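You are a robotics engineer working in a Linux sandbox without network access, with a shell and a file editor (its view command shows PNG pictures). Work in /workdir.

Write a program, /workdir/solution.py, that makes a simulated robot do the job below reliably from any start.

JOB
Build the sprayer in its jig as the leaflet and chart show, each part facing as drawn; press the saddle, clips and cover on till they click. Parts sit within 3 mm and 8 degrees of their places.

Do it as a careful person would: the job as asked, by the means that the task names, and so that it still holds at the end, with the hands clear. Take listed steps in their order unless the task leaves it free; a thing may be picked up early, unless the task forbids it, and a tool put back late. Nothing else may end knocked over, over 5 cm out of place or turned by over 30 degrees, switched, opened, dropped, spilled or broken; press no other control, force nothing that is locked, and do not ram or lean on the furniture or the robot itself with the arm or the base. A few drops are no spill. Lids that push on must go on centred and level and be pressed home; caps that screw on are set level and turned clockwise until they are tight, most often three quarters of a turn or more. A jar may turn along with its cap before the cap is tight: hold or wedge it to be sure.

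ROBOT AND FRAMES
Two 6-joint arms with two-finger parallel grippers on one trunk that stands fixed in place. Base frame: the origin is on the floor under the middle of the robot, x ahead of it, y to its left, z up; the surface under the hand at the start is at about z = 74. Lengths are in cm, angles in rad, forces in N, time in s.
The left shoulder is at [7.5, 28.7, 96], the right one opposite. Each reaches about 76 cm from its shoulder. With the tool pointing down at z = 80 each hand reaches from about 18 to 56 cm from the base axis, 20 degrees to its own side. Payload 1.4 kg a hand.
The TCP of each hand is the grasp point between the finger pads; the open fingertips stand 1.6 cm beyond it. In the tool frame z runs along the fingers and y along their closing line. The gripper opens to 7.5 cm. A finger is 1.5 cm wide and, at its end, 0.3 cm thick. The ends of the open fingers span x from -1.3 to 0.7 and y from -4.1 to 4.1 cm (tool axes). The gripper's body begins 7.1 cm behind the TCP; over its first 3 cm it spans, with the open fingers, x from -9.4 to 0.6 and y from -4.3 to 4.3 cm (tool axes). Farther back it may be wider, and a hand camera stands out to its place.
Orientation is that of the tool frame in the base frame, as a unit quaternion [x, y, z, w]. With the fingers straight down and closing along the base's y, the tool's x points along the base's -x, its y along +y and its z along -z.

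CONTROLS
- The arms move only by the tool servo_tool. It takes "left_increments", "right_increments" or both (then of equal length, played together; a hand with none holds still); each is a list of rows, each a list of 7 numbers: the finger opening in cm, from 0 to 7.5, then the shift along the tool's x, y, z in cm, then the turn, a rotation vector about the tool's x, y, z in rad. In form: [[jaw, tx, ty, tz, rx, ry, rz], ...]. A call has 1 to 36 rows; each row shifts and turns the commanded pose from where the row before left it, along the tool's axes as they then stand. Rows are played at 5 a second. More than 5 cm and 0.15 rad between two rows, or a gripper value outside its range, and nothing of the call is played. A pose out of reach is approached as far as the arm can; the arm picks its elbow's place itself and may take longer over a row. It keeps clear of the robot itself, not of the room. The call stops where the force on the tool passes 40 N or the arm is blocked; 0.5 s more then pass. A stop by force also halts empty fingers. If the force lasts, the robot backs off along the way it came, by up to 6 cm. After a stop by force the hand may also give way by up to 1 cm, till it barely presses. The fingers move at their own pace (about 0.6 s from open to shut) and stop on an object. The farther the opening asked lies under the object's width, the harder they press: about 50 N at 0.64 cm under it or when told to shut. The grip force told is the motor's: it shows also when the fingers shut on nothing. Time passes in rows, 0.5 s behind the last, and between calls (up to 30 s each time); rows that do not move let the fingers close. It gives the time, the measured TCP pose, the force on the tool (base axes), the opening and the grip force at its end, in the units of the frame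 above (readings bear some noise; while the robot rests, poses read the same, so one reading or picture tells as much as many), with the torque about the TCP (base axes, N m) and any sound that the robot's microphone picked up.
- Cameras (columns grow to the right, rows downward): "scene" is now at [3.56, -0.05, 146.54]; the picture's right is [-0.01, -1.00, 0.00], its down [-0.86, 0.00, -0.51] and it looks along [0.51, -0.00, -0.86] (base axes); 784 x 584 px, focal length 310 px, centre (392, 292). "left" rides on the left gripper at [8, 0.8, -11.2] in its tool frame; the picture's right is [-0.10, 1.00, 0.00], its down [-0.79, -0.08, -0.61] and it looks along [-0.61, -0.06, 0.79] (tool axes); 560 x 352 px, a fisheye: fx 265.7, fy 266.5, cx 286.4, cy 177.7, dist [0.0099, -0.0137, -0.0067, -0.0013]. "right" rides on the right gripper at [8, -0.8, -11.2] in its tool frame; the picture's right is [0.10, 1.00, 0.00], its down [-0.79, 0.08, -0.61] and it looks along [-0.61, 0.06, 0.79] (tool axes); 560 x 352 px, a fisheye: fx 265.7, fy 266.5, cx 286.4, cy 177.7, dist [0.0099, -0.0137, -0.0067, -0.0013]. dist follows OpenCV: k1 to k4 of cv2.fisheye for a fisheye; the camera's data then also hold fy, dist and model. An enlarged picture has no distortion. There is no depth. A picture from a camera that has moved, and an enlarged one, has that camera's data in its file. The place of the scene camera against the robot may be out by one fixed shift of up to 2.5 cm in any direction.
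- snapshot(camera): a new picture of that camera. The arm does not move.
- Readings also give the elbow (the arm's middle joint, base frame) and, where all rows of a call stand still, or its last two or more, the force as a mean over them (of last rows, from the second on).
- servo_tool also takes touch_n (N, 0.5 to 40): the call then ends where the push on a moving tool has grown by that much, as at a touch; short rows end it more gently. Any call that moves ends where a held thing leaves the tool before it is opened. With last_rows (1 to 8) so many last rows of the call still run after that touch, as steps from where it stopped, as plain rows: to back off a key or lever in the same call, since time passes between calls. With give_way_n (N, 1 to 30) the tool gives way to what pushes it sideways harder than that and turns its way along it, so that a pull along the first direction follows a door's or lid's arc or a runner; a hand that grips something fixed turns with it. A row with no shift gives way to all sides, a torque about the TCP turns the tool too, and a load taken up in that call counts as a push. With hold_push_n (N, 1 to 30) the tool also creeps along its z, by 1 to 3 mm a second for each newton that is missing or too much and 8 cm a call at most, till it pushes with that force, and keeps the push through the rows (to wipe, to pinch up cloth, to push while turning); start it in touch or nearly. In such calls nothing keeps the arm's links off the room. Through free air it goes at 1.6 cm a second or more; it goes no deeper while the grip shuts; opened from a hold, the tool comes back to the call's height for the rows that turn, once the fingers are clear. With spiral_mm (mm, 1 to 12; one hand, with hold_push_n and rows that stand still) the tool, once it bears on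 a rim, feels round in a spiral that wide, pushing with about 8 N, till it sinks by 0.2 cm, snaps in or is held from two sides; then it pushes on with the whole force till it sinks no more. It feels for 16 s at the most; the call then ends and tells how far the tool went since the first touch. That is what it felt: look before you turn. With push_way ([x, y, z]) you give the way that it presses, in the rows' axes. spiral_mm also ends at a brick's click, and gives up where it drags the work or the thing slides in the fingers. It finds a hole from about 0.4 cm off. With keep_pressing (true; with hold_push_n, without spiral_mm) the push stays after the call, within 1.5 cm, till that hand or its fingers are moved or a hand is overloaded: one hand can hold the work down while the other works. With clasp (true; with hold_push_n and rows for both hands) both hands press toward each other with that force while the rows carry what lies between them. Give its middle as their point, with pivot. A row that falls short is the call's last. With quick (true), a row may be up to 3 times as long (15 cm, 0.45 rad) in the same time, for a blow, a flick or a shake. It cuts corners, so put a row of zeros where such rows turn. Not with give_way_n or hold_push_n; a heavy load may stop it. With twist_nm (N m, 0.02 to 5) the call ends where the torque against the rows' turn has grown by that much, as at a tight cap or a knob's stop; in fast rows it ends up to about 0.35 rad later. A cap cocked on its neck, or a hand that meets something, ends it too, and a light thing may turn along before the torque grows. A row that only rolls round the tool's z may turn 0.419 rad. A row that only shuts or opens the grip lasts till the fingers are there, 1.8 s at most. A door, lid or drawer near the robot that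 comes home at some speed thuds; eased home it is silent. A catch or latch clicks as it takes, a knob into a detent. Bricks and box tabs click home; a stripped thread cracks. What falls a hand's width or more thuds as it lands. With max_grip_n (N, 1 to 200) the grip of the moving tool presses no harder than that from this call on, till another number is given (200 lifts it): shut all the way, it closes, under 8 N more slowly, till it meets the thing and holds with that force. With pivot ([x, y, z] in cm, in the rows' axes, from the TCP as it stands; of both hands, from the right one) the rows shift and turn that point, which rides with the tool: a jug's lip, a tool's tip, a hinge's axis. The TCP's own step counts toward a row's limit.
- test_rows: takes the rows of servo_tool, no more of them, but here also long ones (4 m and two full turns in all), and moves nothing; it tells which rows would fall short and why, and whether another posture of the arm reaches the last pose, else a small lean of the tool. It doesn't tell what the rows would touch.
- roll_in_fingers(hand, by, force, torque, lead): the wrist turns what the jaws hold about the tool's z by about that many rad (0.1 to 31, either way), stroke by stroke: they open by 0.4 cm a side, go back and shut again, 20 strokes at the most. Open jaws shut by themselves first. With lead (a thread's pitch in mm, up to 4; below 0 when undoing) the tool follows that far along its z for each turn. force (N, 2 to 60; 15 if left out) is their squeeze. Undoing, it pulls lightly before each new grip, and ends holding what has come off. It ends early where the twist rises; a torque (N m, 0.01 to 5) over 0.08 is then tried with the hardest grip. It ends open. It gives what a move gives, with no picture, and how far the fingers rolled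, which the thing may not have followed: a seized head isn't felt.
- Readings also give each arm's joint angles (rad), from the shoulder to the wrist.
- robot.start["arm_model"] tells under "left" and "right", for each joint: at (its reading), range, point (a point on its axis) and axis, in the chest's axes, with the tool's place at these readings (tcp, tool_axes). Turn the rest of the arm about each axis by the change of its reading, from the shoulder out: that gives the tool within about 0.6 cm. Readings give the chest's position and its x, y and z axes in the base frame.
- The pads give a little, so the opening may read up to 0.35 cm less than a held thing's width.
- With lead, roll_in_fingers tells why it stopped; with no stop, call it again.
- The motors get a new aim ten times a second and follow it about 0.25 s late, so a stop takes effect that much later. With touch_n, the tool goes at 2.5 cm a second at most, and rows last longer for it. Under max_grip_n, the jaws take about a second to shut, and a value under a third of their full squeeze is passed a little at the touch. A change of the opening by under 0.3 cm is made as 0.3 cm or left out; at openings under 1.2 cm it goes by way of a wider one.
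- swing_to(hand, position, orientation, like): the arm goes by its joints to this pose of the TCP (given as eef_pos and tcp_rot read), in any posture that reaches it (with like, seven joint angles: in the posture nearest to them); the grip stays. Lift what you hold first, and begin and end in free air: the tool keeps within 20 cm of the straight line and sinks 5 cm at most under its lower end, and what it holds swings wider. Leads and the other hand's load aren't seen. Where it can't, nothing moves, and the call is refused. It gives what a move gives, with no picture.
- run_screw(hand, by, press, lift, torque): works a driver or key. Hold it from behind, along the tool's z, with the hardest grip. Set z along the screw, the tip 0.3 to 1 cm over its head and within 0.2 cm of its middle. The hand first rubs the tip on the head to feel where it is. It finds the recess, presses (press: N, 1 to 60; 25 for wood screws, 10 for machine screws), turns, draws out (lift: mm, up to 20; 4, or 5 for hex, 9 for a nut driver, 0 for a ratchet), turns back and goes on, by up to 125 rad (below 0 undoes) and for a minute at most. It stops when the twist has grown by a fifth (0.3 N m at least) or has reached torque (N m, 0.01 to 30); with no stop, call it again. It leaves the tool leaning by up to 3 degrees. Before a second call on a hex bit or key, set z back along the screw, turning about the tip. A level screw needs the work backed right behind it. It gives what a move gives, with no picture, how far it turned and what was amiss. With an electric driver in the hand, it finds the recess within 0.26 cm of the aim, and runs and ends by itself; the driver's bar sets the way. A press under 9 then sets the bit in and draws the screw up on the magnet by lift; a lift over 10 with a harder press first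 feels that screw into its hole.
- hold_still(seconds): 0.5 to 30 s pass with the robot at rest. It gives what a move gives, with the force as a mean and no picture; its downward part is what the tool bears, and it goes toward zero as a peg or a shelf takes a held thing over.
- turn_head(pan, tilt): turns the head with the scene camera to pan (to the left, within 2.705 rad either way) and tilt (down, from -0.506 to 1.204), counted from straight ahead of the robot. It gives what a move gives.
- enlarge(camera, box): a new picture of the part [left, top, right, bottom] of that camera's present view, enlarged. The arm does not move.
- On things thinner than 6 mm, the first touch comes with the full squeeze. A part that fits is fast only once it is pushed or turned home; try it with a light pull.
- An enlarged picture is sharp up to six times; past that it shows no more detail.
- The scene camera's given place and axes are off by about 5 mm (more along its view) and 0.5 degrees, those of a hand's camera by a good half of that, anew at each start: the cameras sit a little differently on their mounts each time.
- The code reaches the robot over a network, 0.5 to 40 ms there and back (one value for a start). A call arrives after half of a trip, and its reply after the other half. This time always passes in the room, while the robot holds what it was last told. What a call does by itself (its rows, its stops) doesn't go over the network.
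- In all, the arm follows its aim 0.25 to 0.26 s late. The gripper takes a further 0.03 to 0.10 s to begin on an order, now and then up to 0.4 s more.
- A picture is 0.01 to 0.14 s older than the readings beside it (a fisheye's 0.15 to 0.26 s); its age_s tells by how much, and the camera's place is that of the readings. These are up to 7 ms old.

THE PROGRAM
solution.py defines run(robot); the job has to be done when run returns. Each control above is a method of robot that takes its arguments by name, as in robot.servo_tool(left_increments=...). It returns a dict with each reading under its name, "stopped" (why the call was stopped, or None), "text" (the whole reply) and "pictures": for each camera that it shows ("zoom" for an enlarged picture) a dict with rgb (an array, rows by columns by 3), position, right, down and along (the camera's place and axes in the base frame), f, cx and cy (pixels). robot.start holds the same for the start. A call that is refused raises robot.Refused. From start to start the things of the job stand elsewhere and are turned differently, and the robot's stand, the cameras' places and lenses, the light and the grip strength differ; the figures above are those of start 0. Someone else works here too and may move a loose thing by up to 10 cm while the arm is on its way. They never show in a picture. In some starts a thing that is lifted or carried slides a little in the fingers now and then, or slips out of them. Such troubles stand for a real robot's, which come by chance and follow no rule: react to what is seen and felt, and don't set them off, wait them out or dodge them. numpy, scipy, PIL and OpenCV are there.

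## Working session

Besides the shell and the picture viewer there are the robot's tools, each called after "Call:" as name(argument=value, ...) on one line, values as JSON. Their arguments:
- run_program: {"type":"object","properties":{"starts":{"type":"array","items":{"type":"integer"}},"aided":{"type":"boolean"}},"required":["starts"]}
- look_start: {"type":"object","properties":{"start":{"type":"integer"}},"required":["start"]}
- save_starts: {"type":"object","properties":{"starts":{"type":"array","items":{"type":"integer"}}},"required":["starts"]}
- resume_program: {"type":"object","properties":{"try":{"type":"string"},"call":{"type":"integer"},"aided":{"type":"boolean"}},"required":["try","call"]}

Start 0 reads:
t: 0.0
left_eef_pos: [26.08, 8.55, 101.22]
left_tcp_rot: [0.001, 1.0, 0.001, 0.004]
left_contact_force: [-0.1, 0.2, 0.5]
left_ft_torque: [0.02, 0.04, 0.0]
left_finger_gap: 7.5
left_gripper_force: 0.1
left_joint angles: [0.723, 0.208, 0.0, 1.466, 1.463, 1.578, 0.721]
left_elbow: [11.61, 25.11, 121.82]
right_eef_pos: [30.66, -13.13, 99.79]
right_tcp_rot: [-0.001, 1.0, 0.006, 0.002]
right_contact_force: [-0.4, -0.4, -0.8]
right_ft_torque: [0.0, 0.01, -0.02]
right_finger_gap: 7.5
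right_gripper_force: 0.0
right_joint angles: [0.522, 0.241, 0.0, 1.484, 1.408, 1.562, 0.52]
right_elbow: [13.21, -25.91, 121.62]
chest position: [-0.01, 0.0, 95.99]
chest axes: [[1.0, 0.0, 0.0], [0.0, 1.0, 0.0], [0.0, 0.0, 1.0]]
head pan, tilt: [-0.005, 1.04]
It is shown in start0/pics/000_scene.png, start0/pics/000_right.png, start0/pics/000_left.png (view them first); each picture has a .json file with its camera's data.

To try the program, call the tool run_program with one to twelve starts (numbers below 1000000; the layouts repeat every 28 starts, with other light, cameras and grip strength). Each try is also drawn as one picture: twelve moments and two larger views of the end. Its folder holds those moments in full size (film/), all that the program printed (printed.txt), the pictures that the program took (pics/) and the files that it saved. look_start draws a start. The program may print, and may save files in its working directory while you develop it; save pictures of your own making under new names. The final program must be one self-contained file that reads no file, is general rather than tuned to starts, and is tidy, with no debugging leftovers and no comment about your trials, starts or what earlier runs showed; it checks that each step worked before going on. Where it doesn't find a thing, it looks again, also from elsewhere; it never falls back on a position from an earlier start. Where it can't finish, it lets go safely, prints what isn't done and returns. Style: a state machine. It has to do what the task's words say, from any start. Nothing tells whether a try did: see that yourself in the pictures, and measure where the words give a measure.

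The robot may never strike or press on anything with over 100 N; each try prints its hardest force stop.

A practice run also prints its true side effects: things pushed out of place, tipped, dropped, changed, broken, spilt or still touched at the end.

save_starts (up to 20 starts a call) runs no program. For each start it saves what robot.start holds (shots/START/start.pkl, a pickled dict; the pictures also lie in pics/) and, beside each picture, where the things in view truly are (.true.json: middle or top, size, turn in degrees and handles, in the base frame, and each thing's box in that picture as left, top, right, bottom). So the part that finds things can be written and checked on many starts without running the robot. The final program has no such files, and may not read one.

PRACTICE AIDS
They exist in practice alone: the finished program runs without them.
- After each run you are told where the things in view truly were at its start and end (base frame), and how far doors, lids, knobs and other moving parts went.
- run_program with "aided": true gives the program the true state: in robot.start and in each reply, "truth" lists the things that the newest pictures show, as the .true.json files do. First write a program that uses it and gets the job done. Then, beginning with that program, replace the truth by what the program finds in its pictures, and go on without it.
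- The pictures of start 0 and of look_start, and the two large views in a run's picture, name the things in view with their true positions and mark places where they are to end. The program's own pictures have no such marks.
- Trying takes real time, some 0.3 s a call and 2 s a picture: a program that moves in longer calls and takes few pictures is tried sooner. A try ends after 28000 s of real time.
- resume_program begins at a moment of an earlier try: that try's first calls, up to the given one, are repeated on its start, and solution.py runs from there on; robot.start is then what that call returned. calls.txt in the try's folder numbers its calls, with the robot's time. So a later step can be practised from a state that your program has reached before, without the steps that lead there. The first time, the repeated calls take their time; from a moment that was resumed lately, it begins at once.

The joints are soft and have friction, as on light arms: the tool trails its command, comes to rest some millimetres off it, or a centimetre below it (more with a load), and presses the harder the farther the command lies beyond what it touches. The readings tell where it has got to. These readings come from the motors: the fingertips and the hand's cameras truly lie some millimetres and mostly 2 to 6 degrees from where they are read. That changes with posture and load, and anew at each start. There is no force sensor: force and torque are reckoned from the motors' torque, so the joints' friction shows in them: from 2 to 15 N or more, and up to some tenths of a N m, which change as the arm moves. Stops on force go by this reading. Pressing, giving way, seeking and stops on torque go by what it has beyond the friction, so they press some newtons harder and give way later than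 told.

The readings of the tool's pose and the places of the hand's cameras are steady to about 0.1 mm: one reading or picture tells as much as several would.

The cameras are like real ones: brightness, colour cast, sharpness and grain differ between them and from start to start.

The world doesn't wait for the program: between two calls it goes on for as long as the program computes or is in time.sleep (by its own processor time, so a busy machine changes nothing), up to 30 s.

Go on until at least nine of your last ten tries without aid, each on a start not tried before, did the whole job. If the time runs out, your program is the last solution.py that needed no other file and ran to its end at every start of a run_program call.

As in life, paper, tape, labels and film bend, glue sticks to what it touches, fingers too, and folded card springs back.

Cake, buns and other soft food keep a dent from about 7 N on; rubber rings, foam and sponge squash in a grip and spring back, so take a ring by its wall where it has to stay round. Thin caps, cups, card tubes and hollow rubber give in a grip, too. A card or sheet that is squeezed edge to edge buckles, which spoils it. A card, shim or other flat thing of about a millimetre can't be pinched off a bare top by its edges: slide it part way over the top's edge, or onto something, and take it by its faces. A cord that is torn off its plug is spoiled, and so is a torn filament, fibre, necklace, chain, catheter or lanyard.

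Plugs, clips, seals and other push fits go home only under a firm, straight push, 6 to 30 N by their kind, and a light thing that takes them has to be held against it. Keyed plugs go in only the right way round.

```bash
cd /workdir; ls -laR . | head -50; cat start0/pics/*.json; nproc; free -g; python3 -V; pip list 2>/dev/null
```

```text
.:
total 16
drwxr-xr-x  4 agent agent 4096 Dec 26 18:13 .
drwxr-xr-x 22 root  root  4096 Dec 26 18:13 ..
drwxr-xr-x  2 agent agent 4096 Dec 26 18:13 pics
drwxr-xr-x  3 agent agent 4096 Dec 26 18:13 start0

./pics:
total 8
drwxr-xr-x 2 agent agent 4096 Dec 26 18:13 .
drwxr-xr-x 4 agent agent 4096 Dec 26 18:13 ..

./start0:
total 12
drwxr-xr-x 3 agent agent 4096 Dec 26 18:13 .
drwxr-xr-x 4 agent agent 4096 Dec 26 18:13 ..
drwxr-xr-x 2 agent agent 4096 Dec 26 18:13 pics

./start0/pics:
total 1128
drwxr-xr-x 2 agent agent   4096 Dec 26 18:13 .
drwxr-xr-x 3 agent agent   4096 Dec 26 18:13 ..
-rw-r--r-- 1 agent agent    274 Jan  1  1970 000_left.json
-rw-r--r-- 1 agent agent 277639 Jan  1  1970 000_left.png
-rw-r--r-- 1 agent agent    274 Jan  1  1970 000_right.json
-rw-r--r-- 1 agent agent 272288 Jan  1  1970 000_right.png
-rw-r--r-- 1 agent agent    193 Jan  1  1970 000_scene.json
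-rw-r--r-- 1 agent agent 578249 Jan  1  1970 000_scene.png
{"position": [18.05, 9.27, 112.34], "right": [0.0978, 0.9952, 0.0024], "down": [0.7811, -0.0781, 0.6196], "along": [0.6168, -0.0587, -0.7849], "f": 265.7, "cx": 286.4, "cy": 177.7, "fy": 266.5, "dist": [0.0099, -0.0137, -0.0067, -0.0013], "model": "fisheye", "age_s": 0.213}{"position": [22.6, -14.04, 110.93], "right": [-0.1004, 0.9949, 0.0112], "down": [0.7844, 0.0722, 0.6161], "along": [0.6121, 0.0707, -0.7877], "f": 265.7, "cx": 286.4, "cy": 177.7, "fy": 266.5, "dist": [0.0099, -0.0137, -0.0067, -0.0013], "model": "fisheye", "age_s": 0.207}{"position": [3.56, -0.05, 146.54], "right": [-0.0052, -1.0, 0.0], "down": [-0.8622, 0.0045, -0.5066], "along": [0.5066, -0.0027, -0.8622], "f": 309.9, "cx": 392.0, "cy": 292.0, "age_s": 0.091}2
               total        used        free      shared  buff/cache   available
Mem:               3           0           3           0           0           3
Swap:              0           0           0
Python 3.13.15
```

View /workdir/start0/pics/000_scene.png

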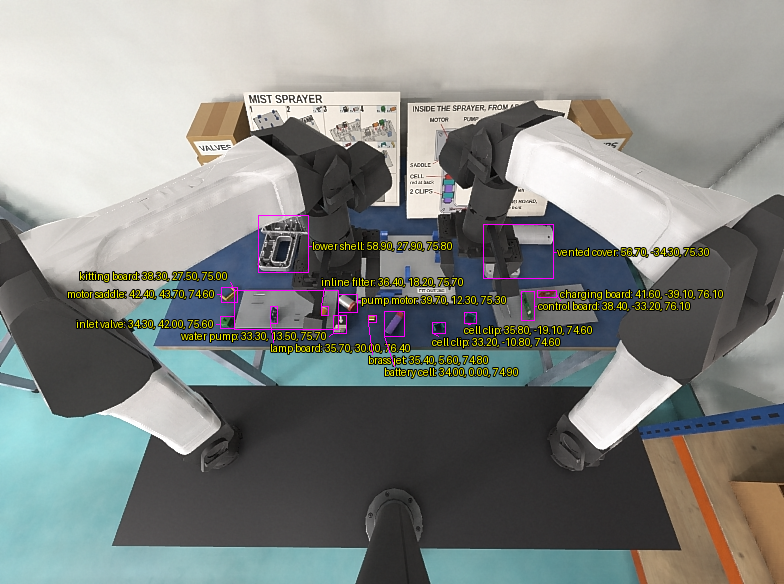

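View /workdir/start0/pics/000_right.png

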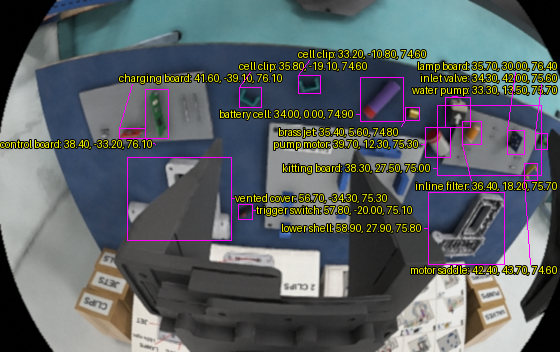

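View /workdir/start0/pics/000_left.png

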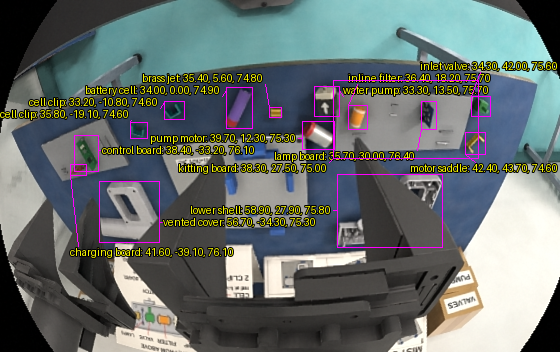

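Call:
save_starts(starts=[0,1,2,3,4,5,6,7,8,9,10,11,12,13,14,15,16,17,18,19])

```text
shots/0: start.pkl, pics/000_scene.true.json, pics/000_right.true.json, pics/000_left.true.json
shots/1: start.pkl, pics/000_scene.true.json, pics/000_right.true.json, pics/000_left.true.json
shots/2: start.pkl, pics/000_scene.true.json, pics/000_right.true.json, pics/000_left.true.json
shots/3: start.pkl, pics/000_scene.true.json, pics/000_right.true.json, pics/000_left.true.json
shots/4: start.pkl, pics/000_scene.true.json, pics/000_right.true.json, pics/000_left.true.json
shots/5: start.pkl, pics/000_scene.true.json, pics/000_right.true.json, pics/000_left.true.json
shots/6: start.pkl, pics/000_scene.true.json, pics/000_right.true.json, pics/000_left.true.json
shots/7: start.pkl, pics/000_scene.true.json, pics/000_right.true.json, pics/000_left.true.json
shots/8: start.pkl, pics/000_scene.true.json, pics/000_right.true.json, pics/000_left.true.json
shots/9: start.pkl, pics/000_scene.true.json, pics/000_right.true.json, pics/000_left.true.json
shots/10: start.pkl, pics/000_scene.true.json, pics/000_right.true.json, pics/000_left.true.json
shots/11: start.pkl, pics/000_scene.true.json, pics/000_right.true.json, pics/000_left.true.json
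shots/12: start.pkl, pics/000_scene.true.json, pics/000_right.true.json, pics/000_left.true.json
shots/13: start.pkl, pics/000_scene.true.json, pics/000_right.true.json, pics/000_left.true.json
shots/14: start.pkl, pics/000_scene.true.json, pics/000_right.true.json, pics/000_left.true.json
shots/15: start.pkl, pics/000_scene.true.json, pics/000_right.true.json, pics/000_left.true.json
shots/16: start.pkl, pics/000_scene.true.json, pics/000_right.true.json, pics/000_left.true.json
shots/17: start.pkl, pics/000_scene.true.json, pics/000_right.true.json, pics/000_left.true.json
shots/18: start.pkl, pics/000_scene.true.json, pics/000_right.true.json, pics/000_left.true.json
shots/19: start.pkl, pics/000_scene.true.json, pics/000_right.true.json, pics/000_left.true.json
```

Call:
look_start(start=1)

```text
t: 0.0
left_eef_pos: [29.57, 15.49, 100.35]
left_tcp_rot: [0.0, 1.0, -0.004, 0.0]
left_contact_force: [0.3, -0.8, 0.4]
left_ft_torque: [-0.02, -0.01, -0.02]
left_finger_gap: 7.49
left_gripper_force: 0.1
left_joint angles: [0.475, 0.164, 0.0, 1.555, 1.419, 1.564, 0.475]
left_elbow: [11.6, 27.1, 122.0]
right_eef_pos: [31.68, -10.19, 96.87]
right_tcp_rot: [-0.002, 1.0, 0.003, -0.002]
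right_contact_force: [0.6, -0.3, 0.6]
right_ft_torque: [0.02, 0.01, 0.0]
right_finger_gap: 7.49
right_gripper_force: 0.1
right_joint angles: [0.579, 0.34, 0.0, 1.47, 1.332, 1.564, 0.578]
right_elbow: [15.0, -24.1, 120.9]
chest position: [-0.01, 0.0, 95.99]
chest axes: [[1.0, 0.0, 0.0], [0.0, 1.0, 0.0], [0.0, 0.0, 1.0]]
head pan, tilt: [0.007, 1.028]
pictures: runs/002_start1/pics/000_scene.png, runs/002_start1/pics/000_right.png, runs/002_start1/pics/000_left.png
```

View /workdir/runs/002_start1/pics/000_scene.png

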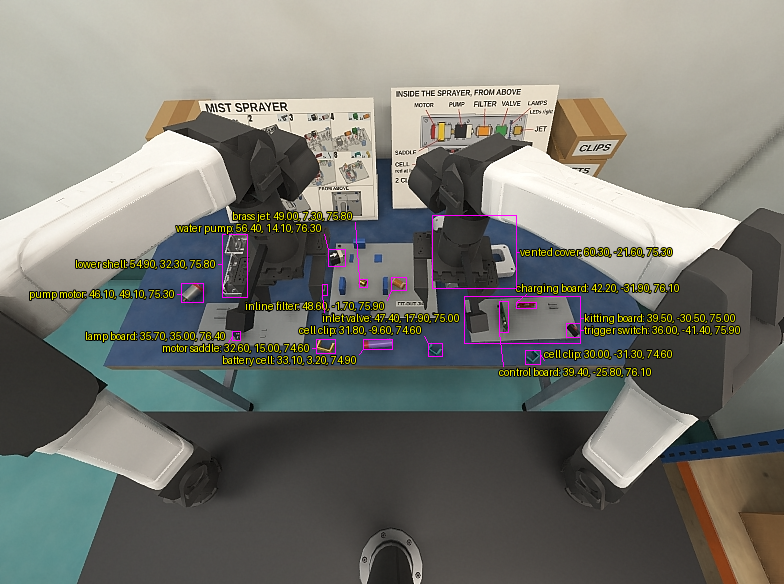

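```bash
cd /workdir; cat > solution.py <<'EOF'
import numpy as np
from scipy.spatial.transform import Rotation as R
from PIL import Image
def run(robot):
    s=robot.start
    r=robot.swing_to(hand='left',position=[22,48,105],orientation=[0,1,0,0])
    print(r['text'])
    r=robot.swing_to(hand='right',position=[22,-48,105],orientation=[0,1,0,0])
    print(r['text'])
    r=robot.turn_head(pan=0,tilt=0.85)
    print(r['text'], r.keys(), r['pictures'].keys())
    r=robot.snapshot(camera='scene')
    print(r['text'], r.keys())
    p=r['pictures']['scene']
    def proj(P):
        d=np.array(P)-p['position']
        return p['cx']+p['f']*d@p['right']/(d@p['along']),p['cy']+p['f']*d@p['down']/(d@p['along'])
    def zoom(P,w):
        u,v=proj(P)
        r=robot.enlarge(camera='scene',box=[int(u-w),int(v-w*.75),int(u+w),int(v+w*.75)])
        print(r['text'], {k:(v if k!='rgb' else v.shape) for k,v in r['pictures']['zoom'].items()})
    zoom([77,22,88],95)
    zoom([77,-22,88],95)
    for y in (32,12,-12,-32):
        zoom([77,y,93],48)
        zoom([74,y,81],48)
    for x in (37,57):
        for y in (40,20,0,-20,-40):
            zoom([x,y,74],65)
EOF
```

```text
(no output)
```

Call:
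run_program(starts=[0], aided=true)

```text
start 0: the program crashed; ended at 0 s after 1 calls; force stops 0; side effects: none; picture: runs/003_start0/film.png
truly, at the start (base frame, cm): lower shell middle [58.9, 27.9, 75.8], turned -93.0 degrees; pump motor middle [39.7, 12.3, 75.3], turned 53.0 degrees; water pump middle [33.3, 13.5, 75.7], turned -171.0 degrees; inline filter middle [36.4, 18.2, 75.7], turned -15.0 degrees; inlet valve middle [34.3, 42.0, 75.6], turned -11.0 degrees; lamp board middle [35.7, 30.0, 76.4], turned -90.0 degrees; brass jet middle [35.4, 5.6, 74.8], turned -95.0 degrees; battery cell middle [34.0, 0.0, 74.9], turned -122.0 degrees; control board middle [38.4, -33.2, 76.1], turned -84.0 degrees; charging board middle [41.6, -39.1, 76.1], turned -84.0 degrees; trigger switch middle [57.8, -20.0, 75.1], turned -51.0 degrees; motor saddle middle [42.4, 43.7, 74.6], turned -127.0 degrees; cell clip middle [35.8, -19.1, 74.6], turned 64.0 degrees; cell clip middle [33.2, -10.8, 74.6], turned 110.0 degrees; vented cover middle [56.7, -34.3, 75.3], turned -92.0 degrees; kitting board middle [38.3, 27.5, 75.0], turned -90.0 degrees
truly, at the end (base frame, cm): lower shell middle [58.9, 27.9, 75.8], turned -93.0 degrees; pump motor middle [39.7, 12.3, 75.3], turned 53.0 degrees; water pump middle [33.3, 13.5, 75.7], turned -171.0 degrees; inline filter middle [36.4, 18.2, 75.7], turned -15.0 degrees; inlet valve middle [34.3, 42.0, 75.6], turned -11.0 degrees; lamp board middle [35.7, 30.0, 76.4], turned -90.0 degrees; brass jet middle [35.4, 5.6, 74.8], turned -95.0 degrees; battery cell middle [34.0, 0.0, 74.9], turned -122.0 degrees; control board middle [38.4, -33.2, 76.1], turned -84.0 degrees; charging board middle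 [41.6, -39.1, 76.1], turned -84.0 degrees; trigger switch middle [57.8, -20.0, 75.1], turned -51.0 degrees; motor saddle middle [42.4, 43.7, 74.6], turned -127.0 degrees; cell clip middle [35.8, -19.1, 74.6], turned 64.0 degrees; cell clip middle [33.2, -10.8, 74.6], turned 110.0 degrees; vented cover middle [56.7, -34.3, 75.3], turned -92.0 degrees; kitting board middle [38.3, 27.5, 75.0], turned -90.0 degrees
Traceback (most recent call last):
  File "solution.py", line 6, in run
    r=robot.swing_to(hand='left',position=[22,48,105],orientation=[0,1,0,0])
Refused: it found no way there; nothing moved
```

```bash
cd /workdir; cat > solution.py <<'EOF'
import numpy as np
from scipy.spatial.transform import Rotation as R
from PIL import Image
def run(robot):
    s=robot.start
    def rows(h,P):
        d=np.array(P)-np.array(s[h+'_eef_pos'])
        Rm=R.from_quat(s[h+'_tcp_rot']).as_matrix()
        return [[7.5,*(Rm.T@d/12),0,0,0]]*12
    print(robot.test_rows(left_increments=rows('left',[26,52,100]),right_increments=rows('right',[26,-52,100])))
    r=robot.servo_tool(left_increments=rows('left',[26,52,100]),right_increments=rows('right',[26,-52,100]))
    print(r['text'], r.keys(), r['pictures'].keys())
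    r=robot.turn_head(pan=0,tilt=0.85)
    print(r['text'], r.keys(), r['pictures'].keys())
    r=robot.snapshot(camera='scene')
    print(r['text'], r.keys())
    p=r['pictures']['scene']
    def proj(P):
        d=np.array(P)-p['position']
        return p['cx']+p['f']*d@p['right']/(d@p['along']),p['cy']+p['f']*d@p['down']/(d@p['along'])
    def zoom(P,w):
        u,v=proj(P)
        r=robot.enlarge(camera='scene',box=[int(u-w),int(v-w*.75),int(u+w),int(v+w*.75)])
        print(r['text'], {k:(v if k!='rgb' else v.shape) for k,v in r['pictures']['zoom'].items()})
    zoom([77,22,88],95)
    zoom([77,-22,88],95)
    for y in (32,12,-12,-32):
        zoom([77,y,93],48)
        zoom([74,y,81],48)
    for x in (37,57):
        for y in (40,20,0,-20,-40):
            zoom([x,y,74],65)
EOF
```

```text
(no output)
```

Call:
run_program(starts=[0], aided=true)

```text
start 0: the program ran to its end; ended at 5 s after 24 calls; force stops 0; side effects: none; picture: runs/004_start0/film.png
truly, at the start (base frame, cm): lower shell middle [58.9, 27.9, 75.8], turned -93.0 degrees; pump motor middle [39.7, 12.3, 75.3], turned 53.0 degrees; water pump middle [33.3, 13.5, 75.7], turned -171.0 degrees; inline filter middle [36.4, 18.2, 75.7], turned -15.0 degrees; inlet valve middle [34.3, 42.0, 75.6], turned -11.0 degrees; lamp board middle [35.7, 30.0, 76.4], turned -90.0 degrees; brass jet middle [35.4, 5.6, 74.8], turned -95.0 degrees; battery cell middle [34.0, 0.0, 74.9], turned -122.0 degrees; control board middle [38.4, -33.2, 76.1], turned -84.0 degrees; charging board middle [41.6, -39.1, 76.1], turned -84.0 degrees; trigger switch middle [57.8, -20.0, 75.1], turned -51.0 degrees; motor saddle middle [42.4, 43.7, 74.6], turned -127.0 degrees; cell clip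 middle [35.8, -19.1, 74.6], turned 64.0 degrees; cell clip middle [33.2, -10.8, 74.6], turned 110.0 degrees; vented cover middle [56.7, -34.3, 75.3], turned -92.0 degrees; kitting board middle [38.3, 27.5, 75.0], turned -90.0 degrees
truly, at the end (base frame, cm): lower shell middle [58.9, 27.9, 75.8], turned -93.0 degrees; pump motor middle [39.7, 12.3, 75.3], turned 53.0 degrees; water pump middle [33.3, 13.5, 75.7], turned -171.0 degrees; inline filter middle [36.4, 18.2, 75.7], turned -15.0 degrees; inlet valve middle [34.3, 42.0, 75.6], turned -11.0 degrees; lamp board middle [35.7, 30.0, 76.4], turned -90.0 degrees; brass jet middle [35.4, 5.6, 74.8], turned -95.0 degrees; battery cell middle [34.0, 0.0, 74.9], turned -122.0 degrees; control board middle [38.4, -33.2, 76.1], turned -84.0 degrees; charging board middle [41.6, -39.1, 76.1], turned -84.0 degrees; trigger switch middle [57.8, -20.0, 75.1], turned -51.0 degrees; motor saddle middle [42.4, 43.7, 74.6], turned -127.0 degrees; cell clip middle [35.8, -19.1, 74.6], turned 64.0 degrees; cell clip middle [33.2, -10.8, 74.6], turned 110.0 degrees; vented cover middle [56.7, -34.3, 75.3], turned -92.0 degrees; kitting board middle [38.8, -37.8, 75.0], turned -84.0 degrees
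7.504e-01,  7.000e-04, -6.609e-01]), 'along': array([ 6.609e-01, -6.000e-04, -7.504e-01]), 'f': 1846.9, 'cx': 398.0, 'cy': -309.9, 'age_s': 0.098, 'rgb': (584, 784, 3)}
5.96 times; it has an f, cx and cy of its own {'position': array([ 5.1100e+00, -1.0000e-02,  1.4825e+02]), 'right': array([-0.001, -1.   ,  0.   ]), 'down': array([-7.504e-01,  7.000e-04, -6.609e-01]), 'along': array([ 6.609e-01, -6.000e-04, -7.504e-01]), 'f': 1846.9, 'cx': -84.7, 'cy': -309.9, 'age_s': 0.091, 'rgb': (584, 784, 3)}
5.96 times; it has an f, cx and cy of its own {'position': array([ 5.1100e+00, -1.0000e-02,  1.4825e+02]), 'right': array([-0.001, -1.   ,  0.   ]), 'down': array([-7.504e-01,  7.000e-04, -6.609e-01]), 'along': array([ 6.609e-01, -6.000e-04, -7.504e-01]), 'f': 1846.9, 'cx': -567.4, 'cy': -309.9, 'age_s': 0.107, 'rgb': (584, 784, 3)}
6.02 times; it has an f, cx and cy of its own {'position': array([ 5.1100e+00, -1.0000e-02,  1.4825e+02]), 'right': array([-0.001, -1.   ,  0.   ]), 'down': array([-7.504e-01,  7.000e-04, -6.609e-01]), 'along': array([ 6.609e-01, -6.000e-04, -7.504e-01]), 'f': 1865.9, 'cx': 1222.8, 'cy': 84.3, 'age_s': 0.101, 'rgb': (584, 784, 3)}
6.02 times; it has an f, cx and cy of its own {'position': array([ 5.1100e+00, -1.0000e-02,  1.4825e+02]), 'right': array([-0.001, -1.   ,  0.   ]), 'down': array([-7.504e-01,  7.000e-04, -6.609e-01]), 'along': array([ 6.609e-01, -6.000e-04, -7.504e-01]), 'f': 1865.9, 'cx': 813.4, 'cy': 84.3, 'age_s': 0.094, 'rgb': (584, 784, 3)}
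6.02 times; it has an f, cx and cy of its own {'position': array([ 5.1100e+00, -1.0000e-02,  1.4825e+02]), 'right': array([-0.001, -1.   ,  0.   ]), 'down': array([-7.504e-01,  7.000e-04, -6.609e-01]), 'along': array([ 6.609e-01, -6.000e-04, -7.504e-01]), 'f': 1865.9, 'cx': 398.0, 'cy': 84.3, 'age_s': 0.121, 'rgb': (584, 784, 3)}
6.02 times; it has an f, cx and cy of its own {'position': array([ 5.1100e+00, -1.0000e-02,  1.4825e+02]), 'right': array([-0.001, -1.   ,  0.   ]), 'down': array([-7.504e-01,  7.000e-04, -6.609e-01]), 'along': array([ 6.609e-01, -6.000e-04, -7.504e-01]), 'f': 1865.9, 'cx': -17.4, 'cy': 84.3, 'age_s': 0.114, 'rgb': (584, 784, 3)}
6.02 times; it has an f, cx and cy of its own {'position': array([ 5.1100e+00, -1.0000e-02,  1.4825e+02]), 'right': array([-0.001, -1.   ,  0.   ]), 'down': array([-7.504e-01,  7.000e-04, -6.609e-01]), 'along': array([ 6.609e-01, -6.000e-04, -7.504e-01]), 'f': 1865.9, 'cx': -432.8, 'cy': 84.3, 'age_s': 0.107, 'rgb': (584, 784, 3)}
```

```bash
cd /workdir; ls -R runs/004_start0 | head -90; head -c 3500 runs/004_start0/printed.txt; cat runs/004_start0/calls.txt
```

```text
runs/004_start0:
calls.txt
film
film.png
pics
printed.txt
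solution.py

runs/004_start0/film:
00_0s.png
01_0s.png
02_0s.png
03_4s.png
04_4s.png
05_4s.png
06_4s.png
07_4s.png
08_4s.png
09_5s.png
10_5s.png
11_5s.png

runs/004_start0/pics:
000_left.json
000_left.png
000_right.json
000_right.png
000_scene.json
000_scene.png
004_scene.json
004_scene.png
005_zoom.json
005_zoom.png
006_zoom.json
006_zoom.png
007_zoom.json
007_zoom.png
008_zoom.json
008_zoom.png
009_zoom.json
009_zoom.png
010_zoom.json
010_zoom.png
011_zoom.json
011_zoom.png
012_zoom.json
012_zoom.png
013_zoom.json
013_zoom.png
014_zoom.json
014_zoom.png
015_zoom.json
015_zoom.png
016_zoom.json
016_zoom.png
017_zoom.json
017_zoom.png
018_zoom.json
018_zoom.png
019_zoom.json
019_zoom.png
020_zoom.json
020_zoom.png
021_zoom.json
021_zoom.png
022_zoom.json
022_zoom.png
023_zoom.json
023_zoom.png
024_zoom.json
024_zoom.png
{'stopped': None, 'text': 'every row is in reach', 'every row is in reach': '', 'truth': [{'name': 'lower shell', 'centre': [58.9, 27.9, 75.8], 'size': [22.2, 18.5, 4.1], 'yaw': -93.0, 'tilt': 2, 'foot_top_z': [73.3, 78.3]}, {'name': 'pump motor', 'centre': [39.7, 12.3, 75.3], 'size': [4.8, 2.6, 2.6], 'yaw': 53.0, 'tilt': 0, 'foot_top_z': [74.0, 76.6]}, {'name': 'water pump', 'centre': [33.3, 13.5, 75.7], 'size': [4.0, 2.6, 2.6], 'yaw': -171.0, 'tilt': 22, 'foot_top_z': [74.0, 77.4]}, {'name': 'inline filter', 'centre': [36.4, 18.2, 75.7], 'size': [3.2, 1.8, 1.8], 'yaw': -15.0, 'tilt': 0, 'foot_top_z': [74.8, 76.6]}, {'name': 'inlet valve', 'centre': [34.3, 42.0, 75.6], 'size': [2.2, 3.3, 2.1], 'yaw': -11.0, 'tilt': 90, 'foot_top_z': [74.0, 77.3]}, {'name': 'lamp board', 'centre': [35.7, 30.0, 76.4], 'size': [0.2, 3.4, 3.2], 'yaw': -90.0, 'tilt': 0, 'foot_top_z': [74.8, 78.0]}, {'name': 'brass jet', 'centre': [35.4, 5.6, 74.8], 'size': [1.9, 1.6, 1.6], 'yaw':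 -95.0, 'tilt': 0, 'foot_top_z': [74.0, 75.6]}, {'name': 'battery cell', 'centre': [34.0, 0.0, 74.9], 'size': [1.8, 6.5, 1.8], 'yaw': -122.0, 'tilt': 0, 'foot_top_z': [74.0, 75.8]}, {'name': 'control board', 'centre': [38.4, -33.2, 76.1], 'size': [0.5, 7.0, 2.6], 'yaw': -84.0, 'tilt': 0, 'foot_top_z': [74.8, 77.4]}, {'name': 'charging board', 'centre': [41.6, -39.1, 76.1], 'size': [4.0, 0.5, 2.6], 'yaw': -84.0, 'tilt': 0, 'foot_top_z': [74.8, 77.4]}, {'name': 'trigger switch', 'centre': [57.8, -20.0, 75.1], 'size': [2.8, 0.6, 2.3], 'yaw': -51.0, 'tilt': 0, 'foot_top_z': [74.0, 76.2]}, {'name': 'motor saddle', 'centre': [42.4, 43.7, 74.6], 'size': [1.2, 3.6, 2.0], 'yaw': -127.0, 'tilt': 90, 'foot_top_z': [74.0, 75.2]}, {'name': 'cell clip', 'centre': [35.8, -19.1, 74.6], 'size': [2.7, 1.2, 1.7], 'yaw': 64.0, 'tilt': 90, 'foot_top_z': [74.0, 75.2]}, {'name': 'cell clip', 'centre': [33.2, -10.8, 74.6], 'size': [2.7, 1.2, 1.7], 'yaw': 110.0, 'tilt': 90, 'foot_top_z': [74.0, 75.2]}, {'name': 'vented cover', 'centre': [56.7, -34.3, 75.3], 'size': [22.2, 18.5, 2.7], 'yaw': -92.0, 'tilt': 0, 'foot_top_z': [74.0, 76.7]}, {'name': 'kitting board', 'centre': [38.3, 27.5, 75.0], 'size': [25.0, 11.0, 2.0], 'yaw': -90.0, 'tilt': 0, 'foot_top_z': [74.0, 76.0]}], 'pictures': {}}
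t: 3.0
left_eef_pos: [25.93, 52.07, 99.97]
left_tcp_rot: [0.001, 1.0, 0.005, 0.003]
left_contact_force: [-0.1, 0.9, -0.1]
left_ft_torque: [0.02, -0.01, 0.06]
left_finger_gap: 7.5
left_gripper_force: 0.1
left_joint angles: [-0.735, 0.208, 0.0, 1.517, 1.405, 1.574, -0.735]
left_elbow: [11.49, 35.0, 121.81]
right_eef_pos: [25.96, -52.16, 100.21]
right_tcp_rot: [0.0, 1.0, 0.0, -0.001]
right_contact_force: [-1.9, 2.6, -2.9]
right_ft_torque: [-0.08, 0.0, -0.04]
right_finger_gap: 7.5
right_gripper_force: 0.0
right_joint angles: [-0.738, 0.223, 0.0, 1.489, 1.431, 1.571, -0.738]
right_elbow: [11.8, -35.3, 121.7]
left joints allow a turn about the tool's z of: [1.222, -2.967]
right joints allow a turn about the tool's z of: [2.967, -1.222]
chest position: [-0.01, 0.0, 95.99]
chest axes: [[1.0, 0.0, 0.0], [0.0, 1.0, 0.0], [0.0, 0.0, 1.0]]
head pan, tilt: [-0.005, 1.04] dict_keys(['stopped', 'text', 't', 'left_eef_pos', 'left_tcp_rot', 'left_contact_force', 'left_ft_torque', 'left_finger_gap', 'left_gripper_force', 'left_joint angles', 'left_elbow', 'right_eef_pos', 'right_tcp_rot', 'right_contact_force', 'right_ft_torque', 'right_finger_gap', 'right_gripper_force', 'right_joint angles', 'right_elbow', "left joints allow a turn about t1 0.1 s test_rows
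2 3.0 s servo_tool
3 4.2 s turn_head
4 4.2 s snapshot
5 4.3 s enlarge
6 4.3 s enlarge
7 4.4 s enlarge
8 4.5 s enlarge
9 4.5 s enlarge
10 4.6 s enlarge
11 4.6 s enlarge
12 4.7 s enlarge
13 4.8 s enlarge
14 4.8 s enlarge
15 4.9 s enlarge
16 4.9 s enlarge
17 5.0 s enlarge
18 5.0 s enlarge
19 5.1 s enlarge
20 5.2 s enlarge
21 5.2 s enlarge
22 5.3 s enlarge
23 5.3 s enlarge
24 5.4 s enlarge
```

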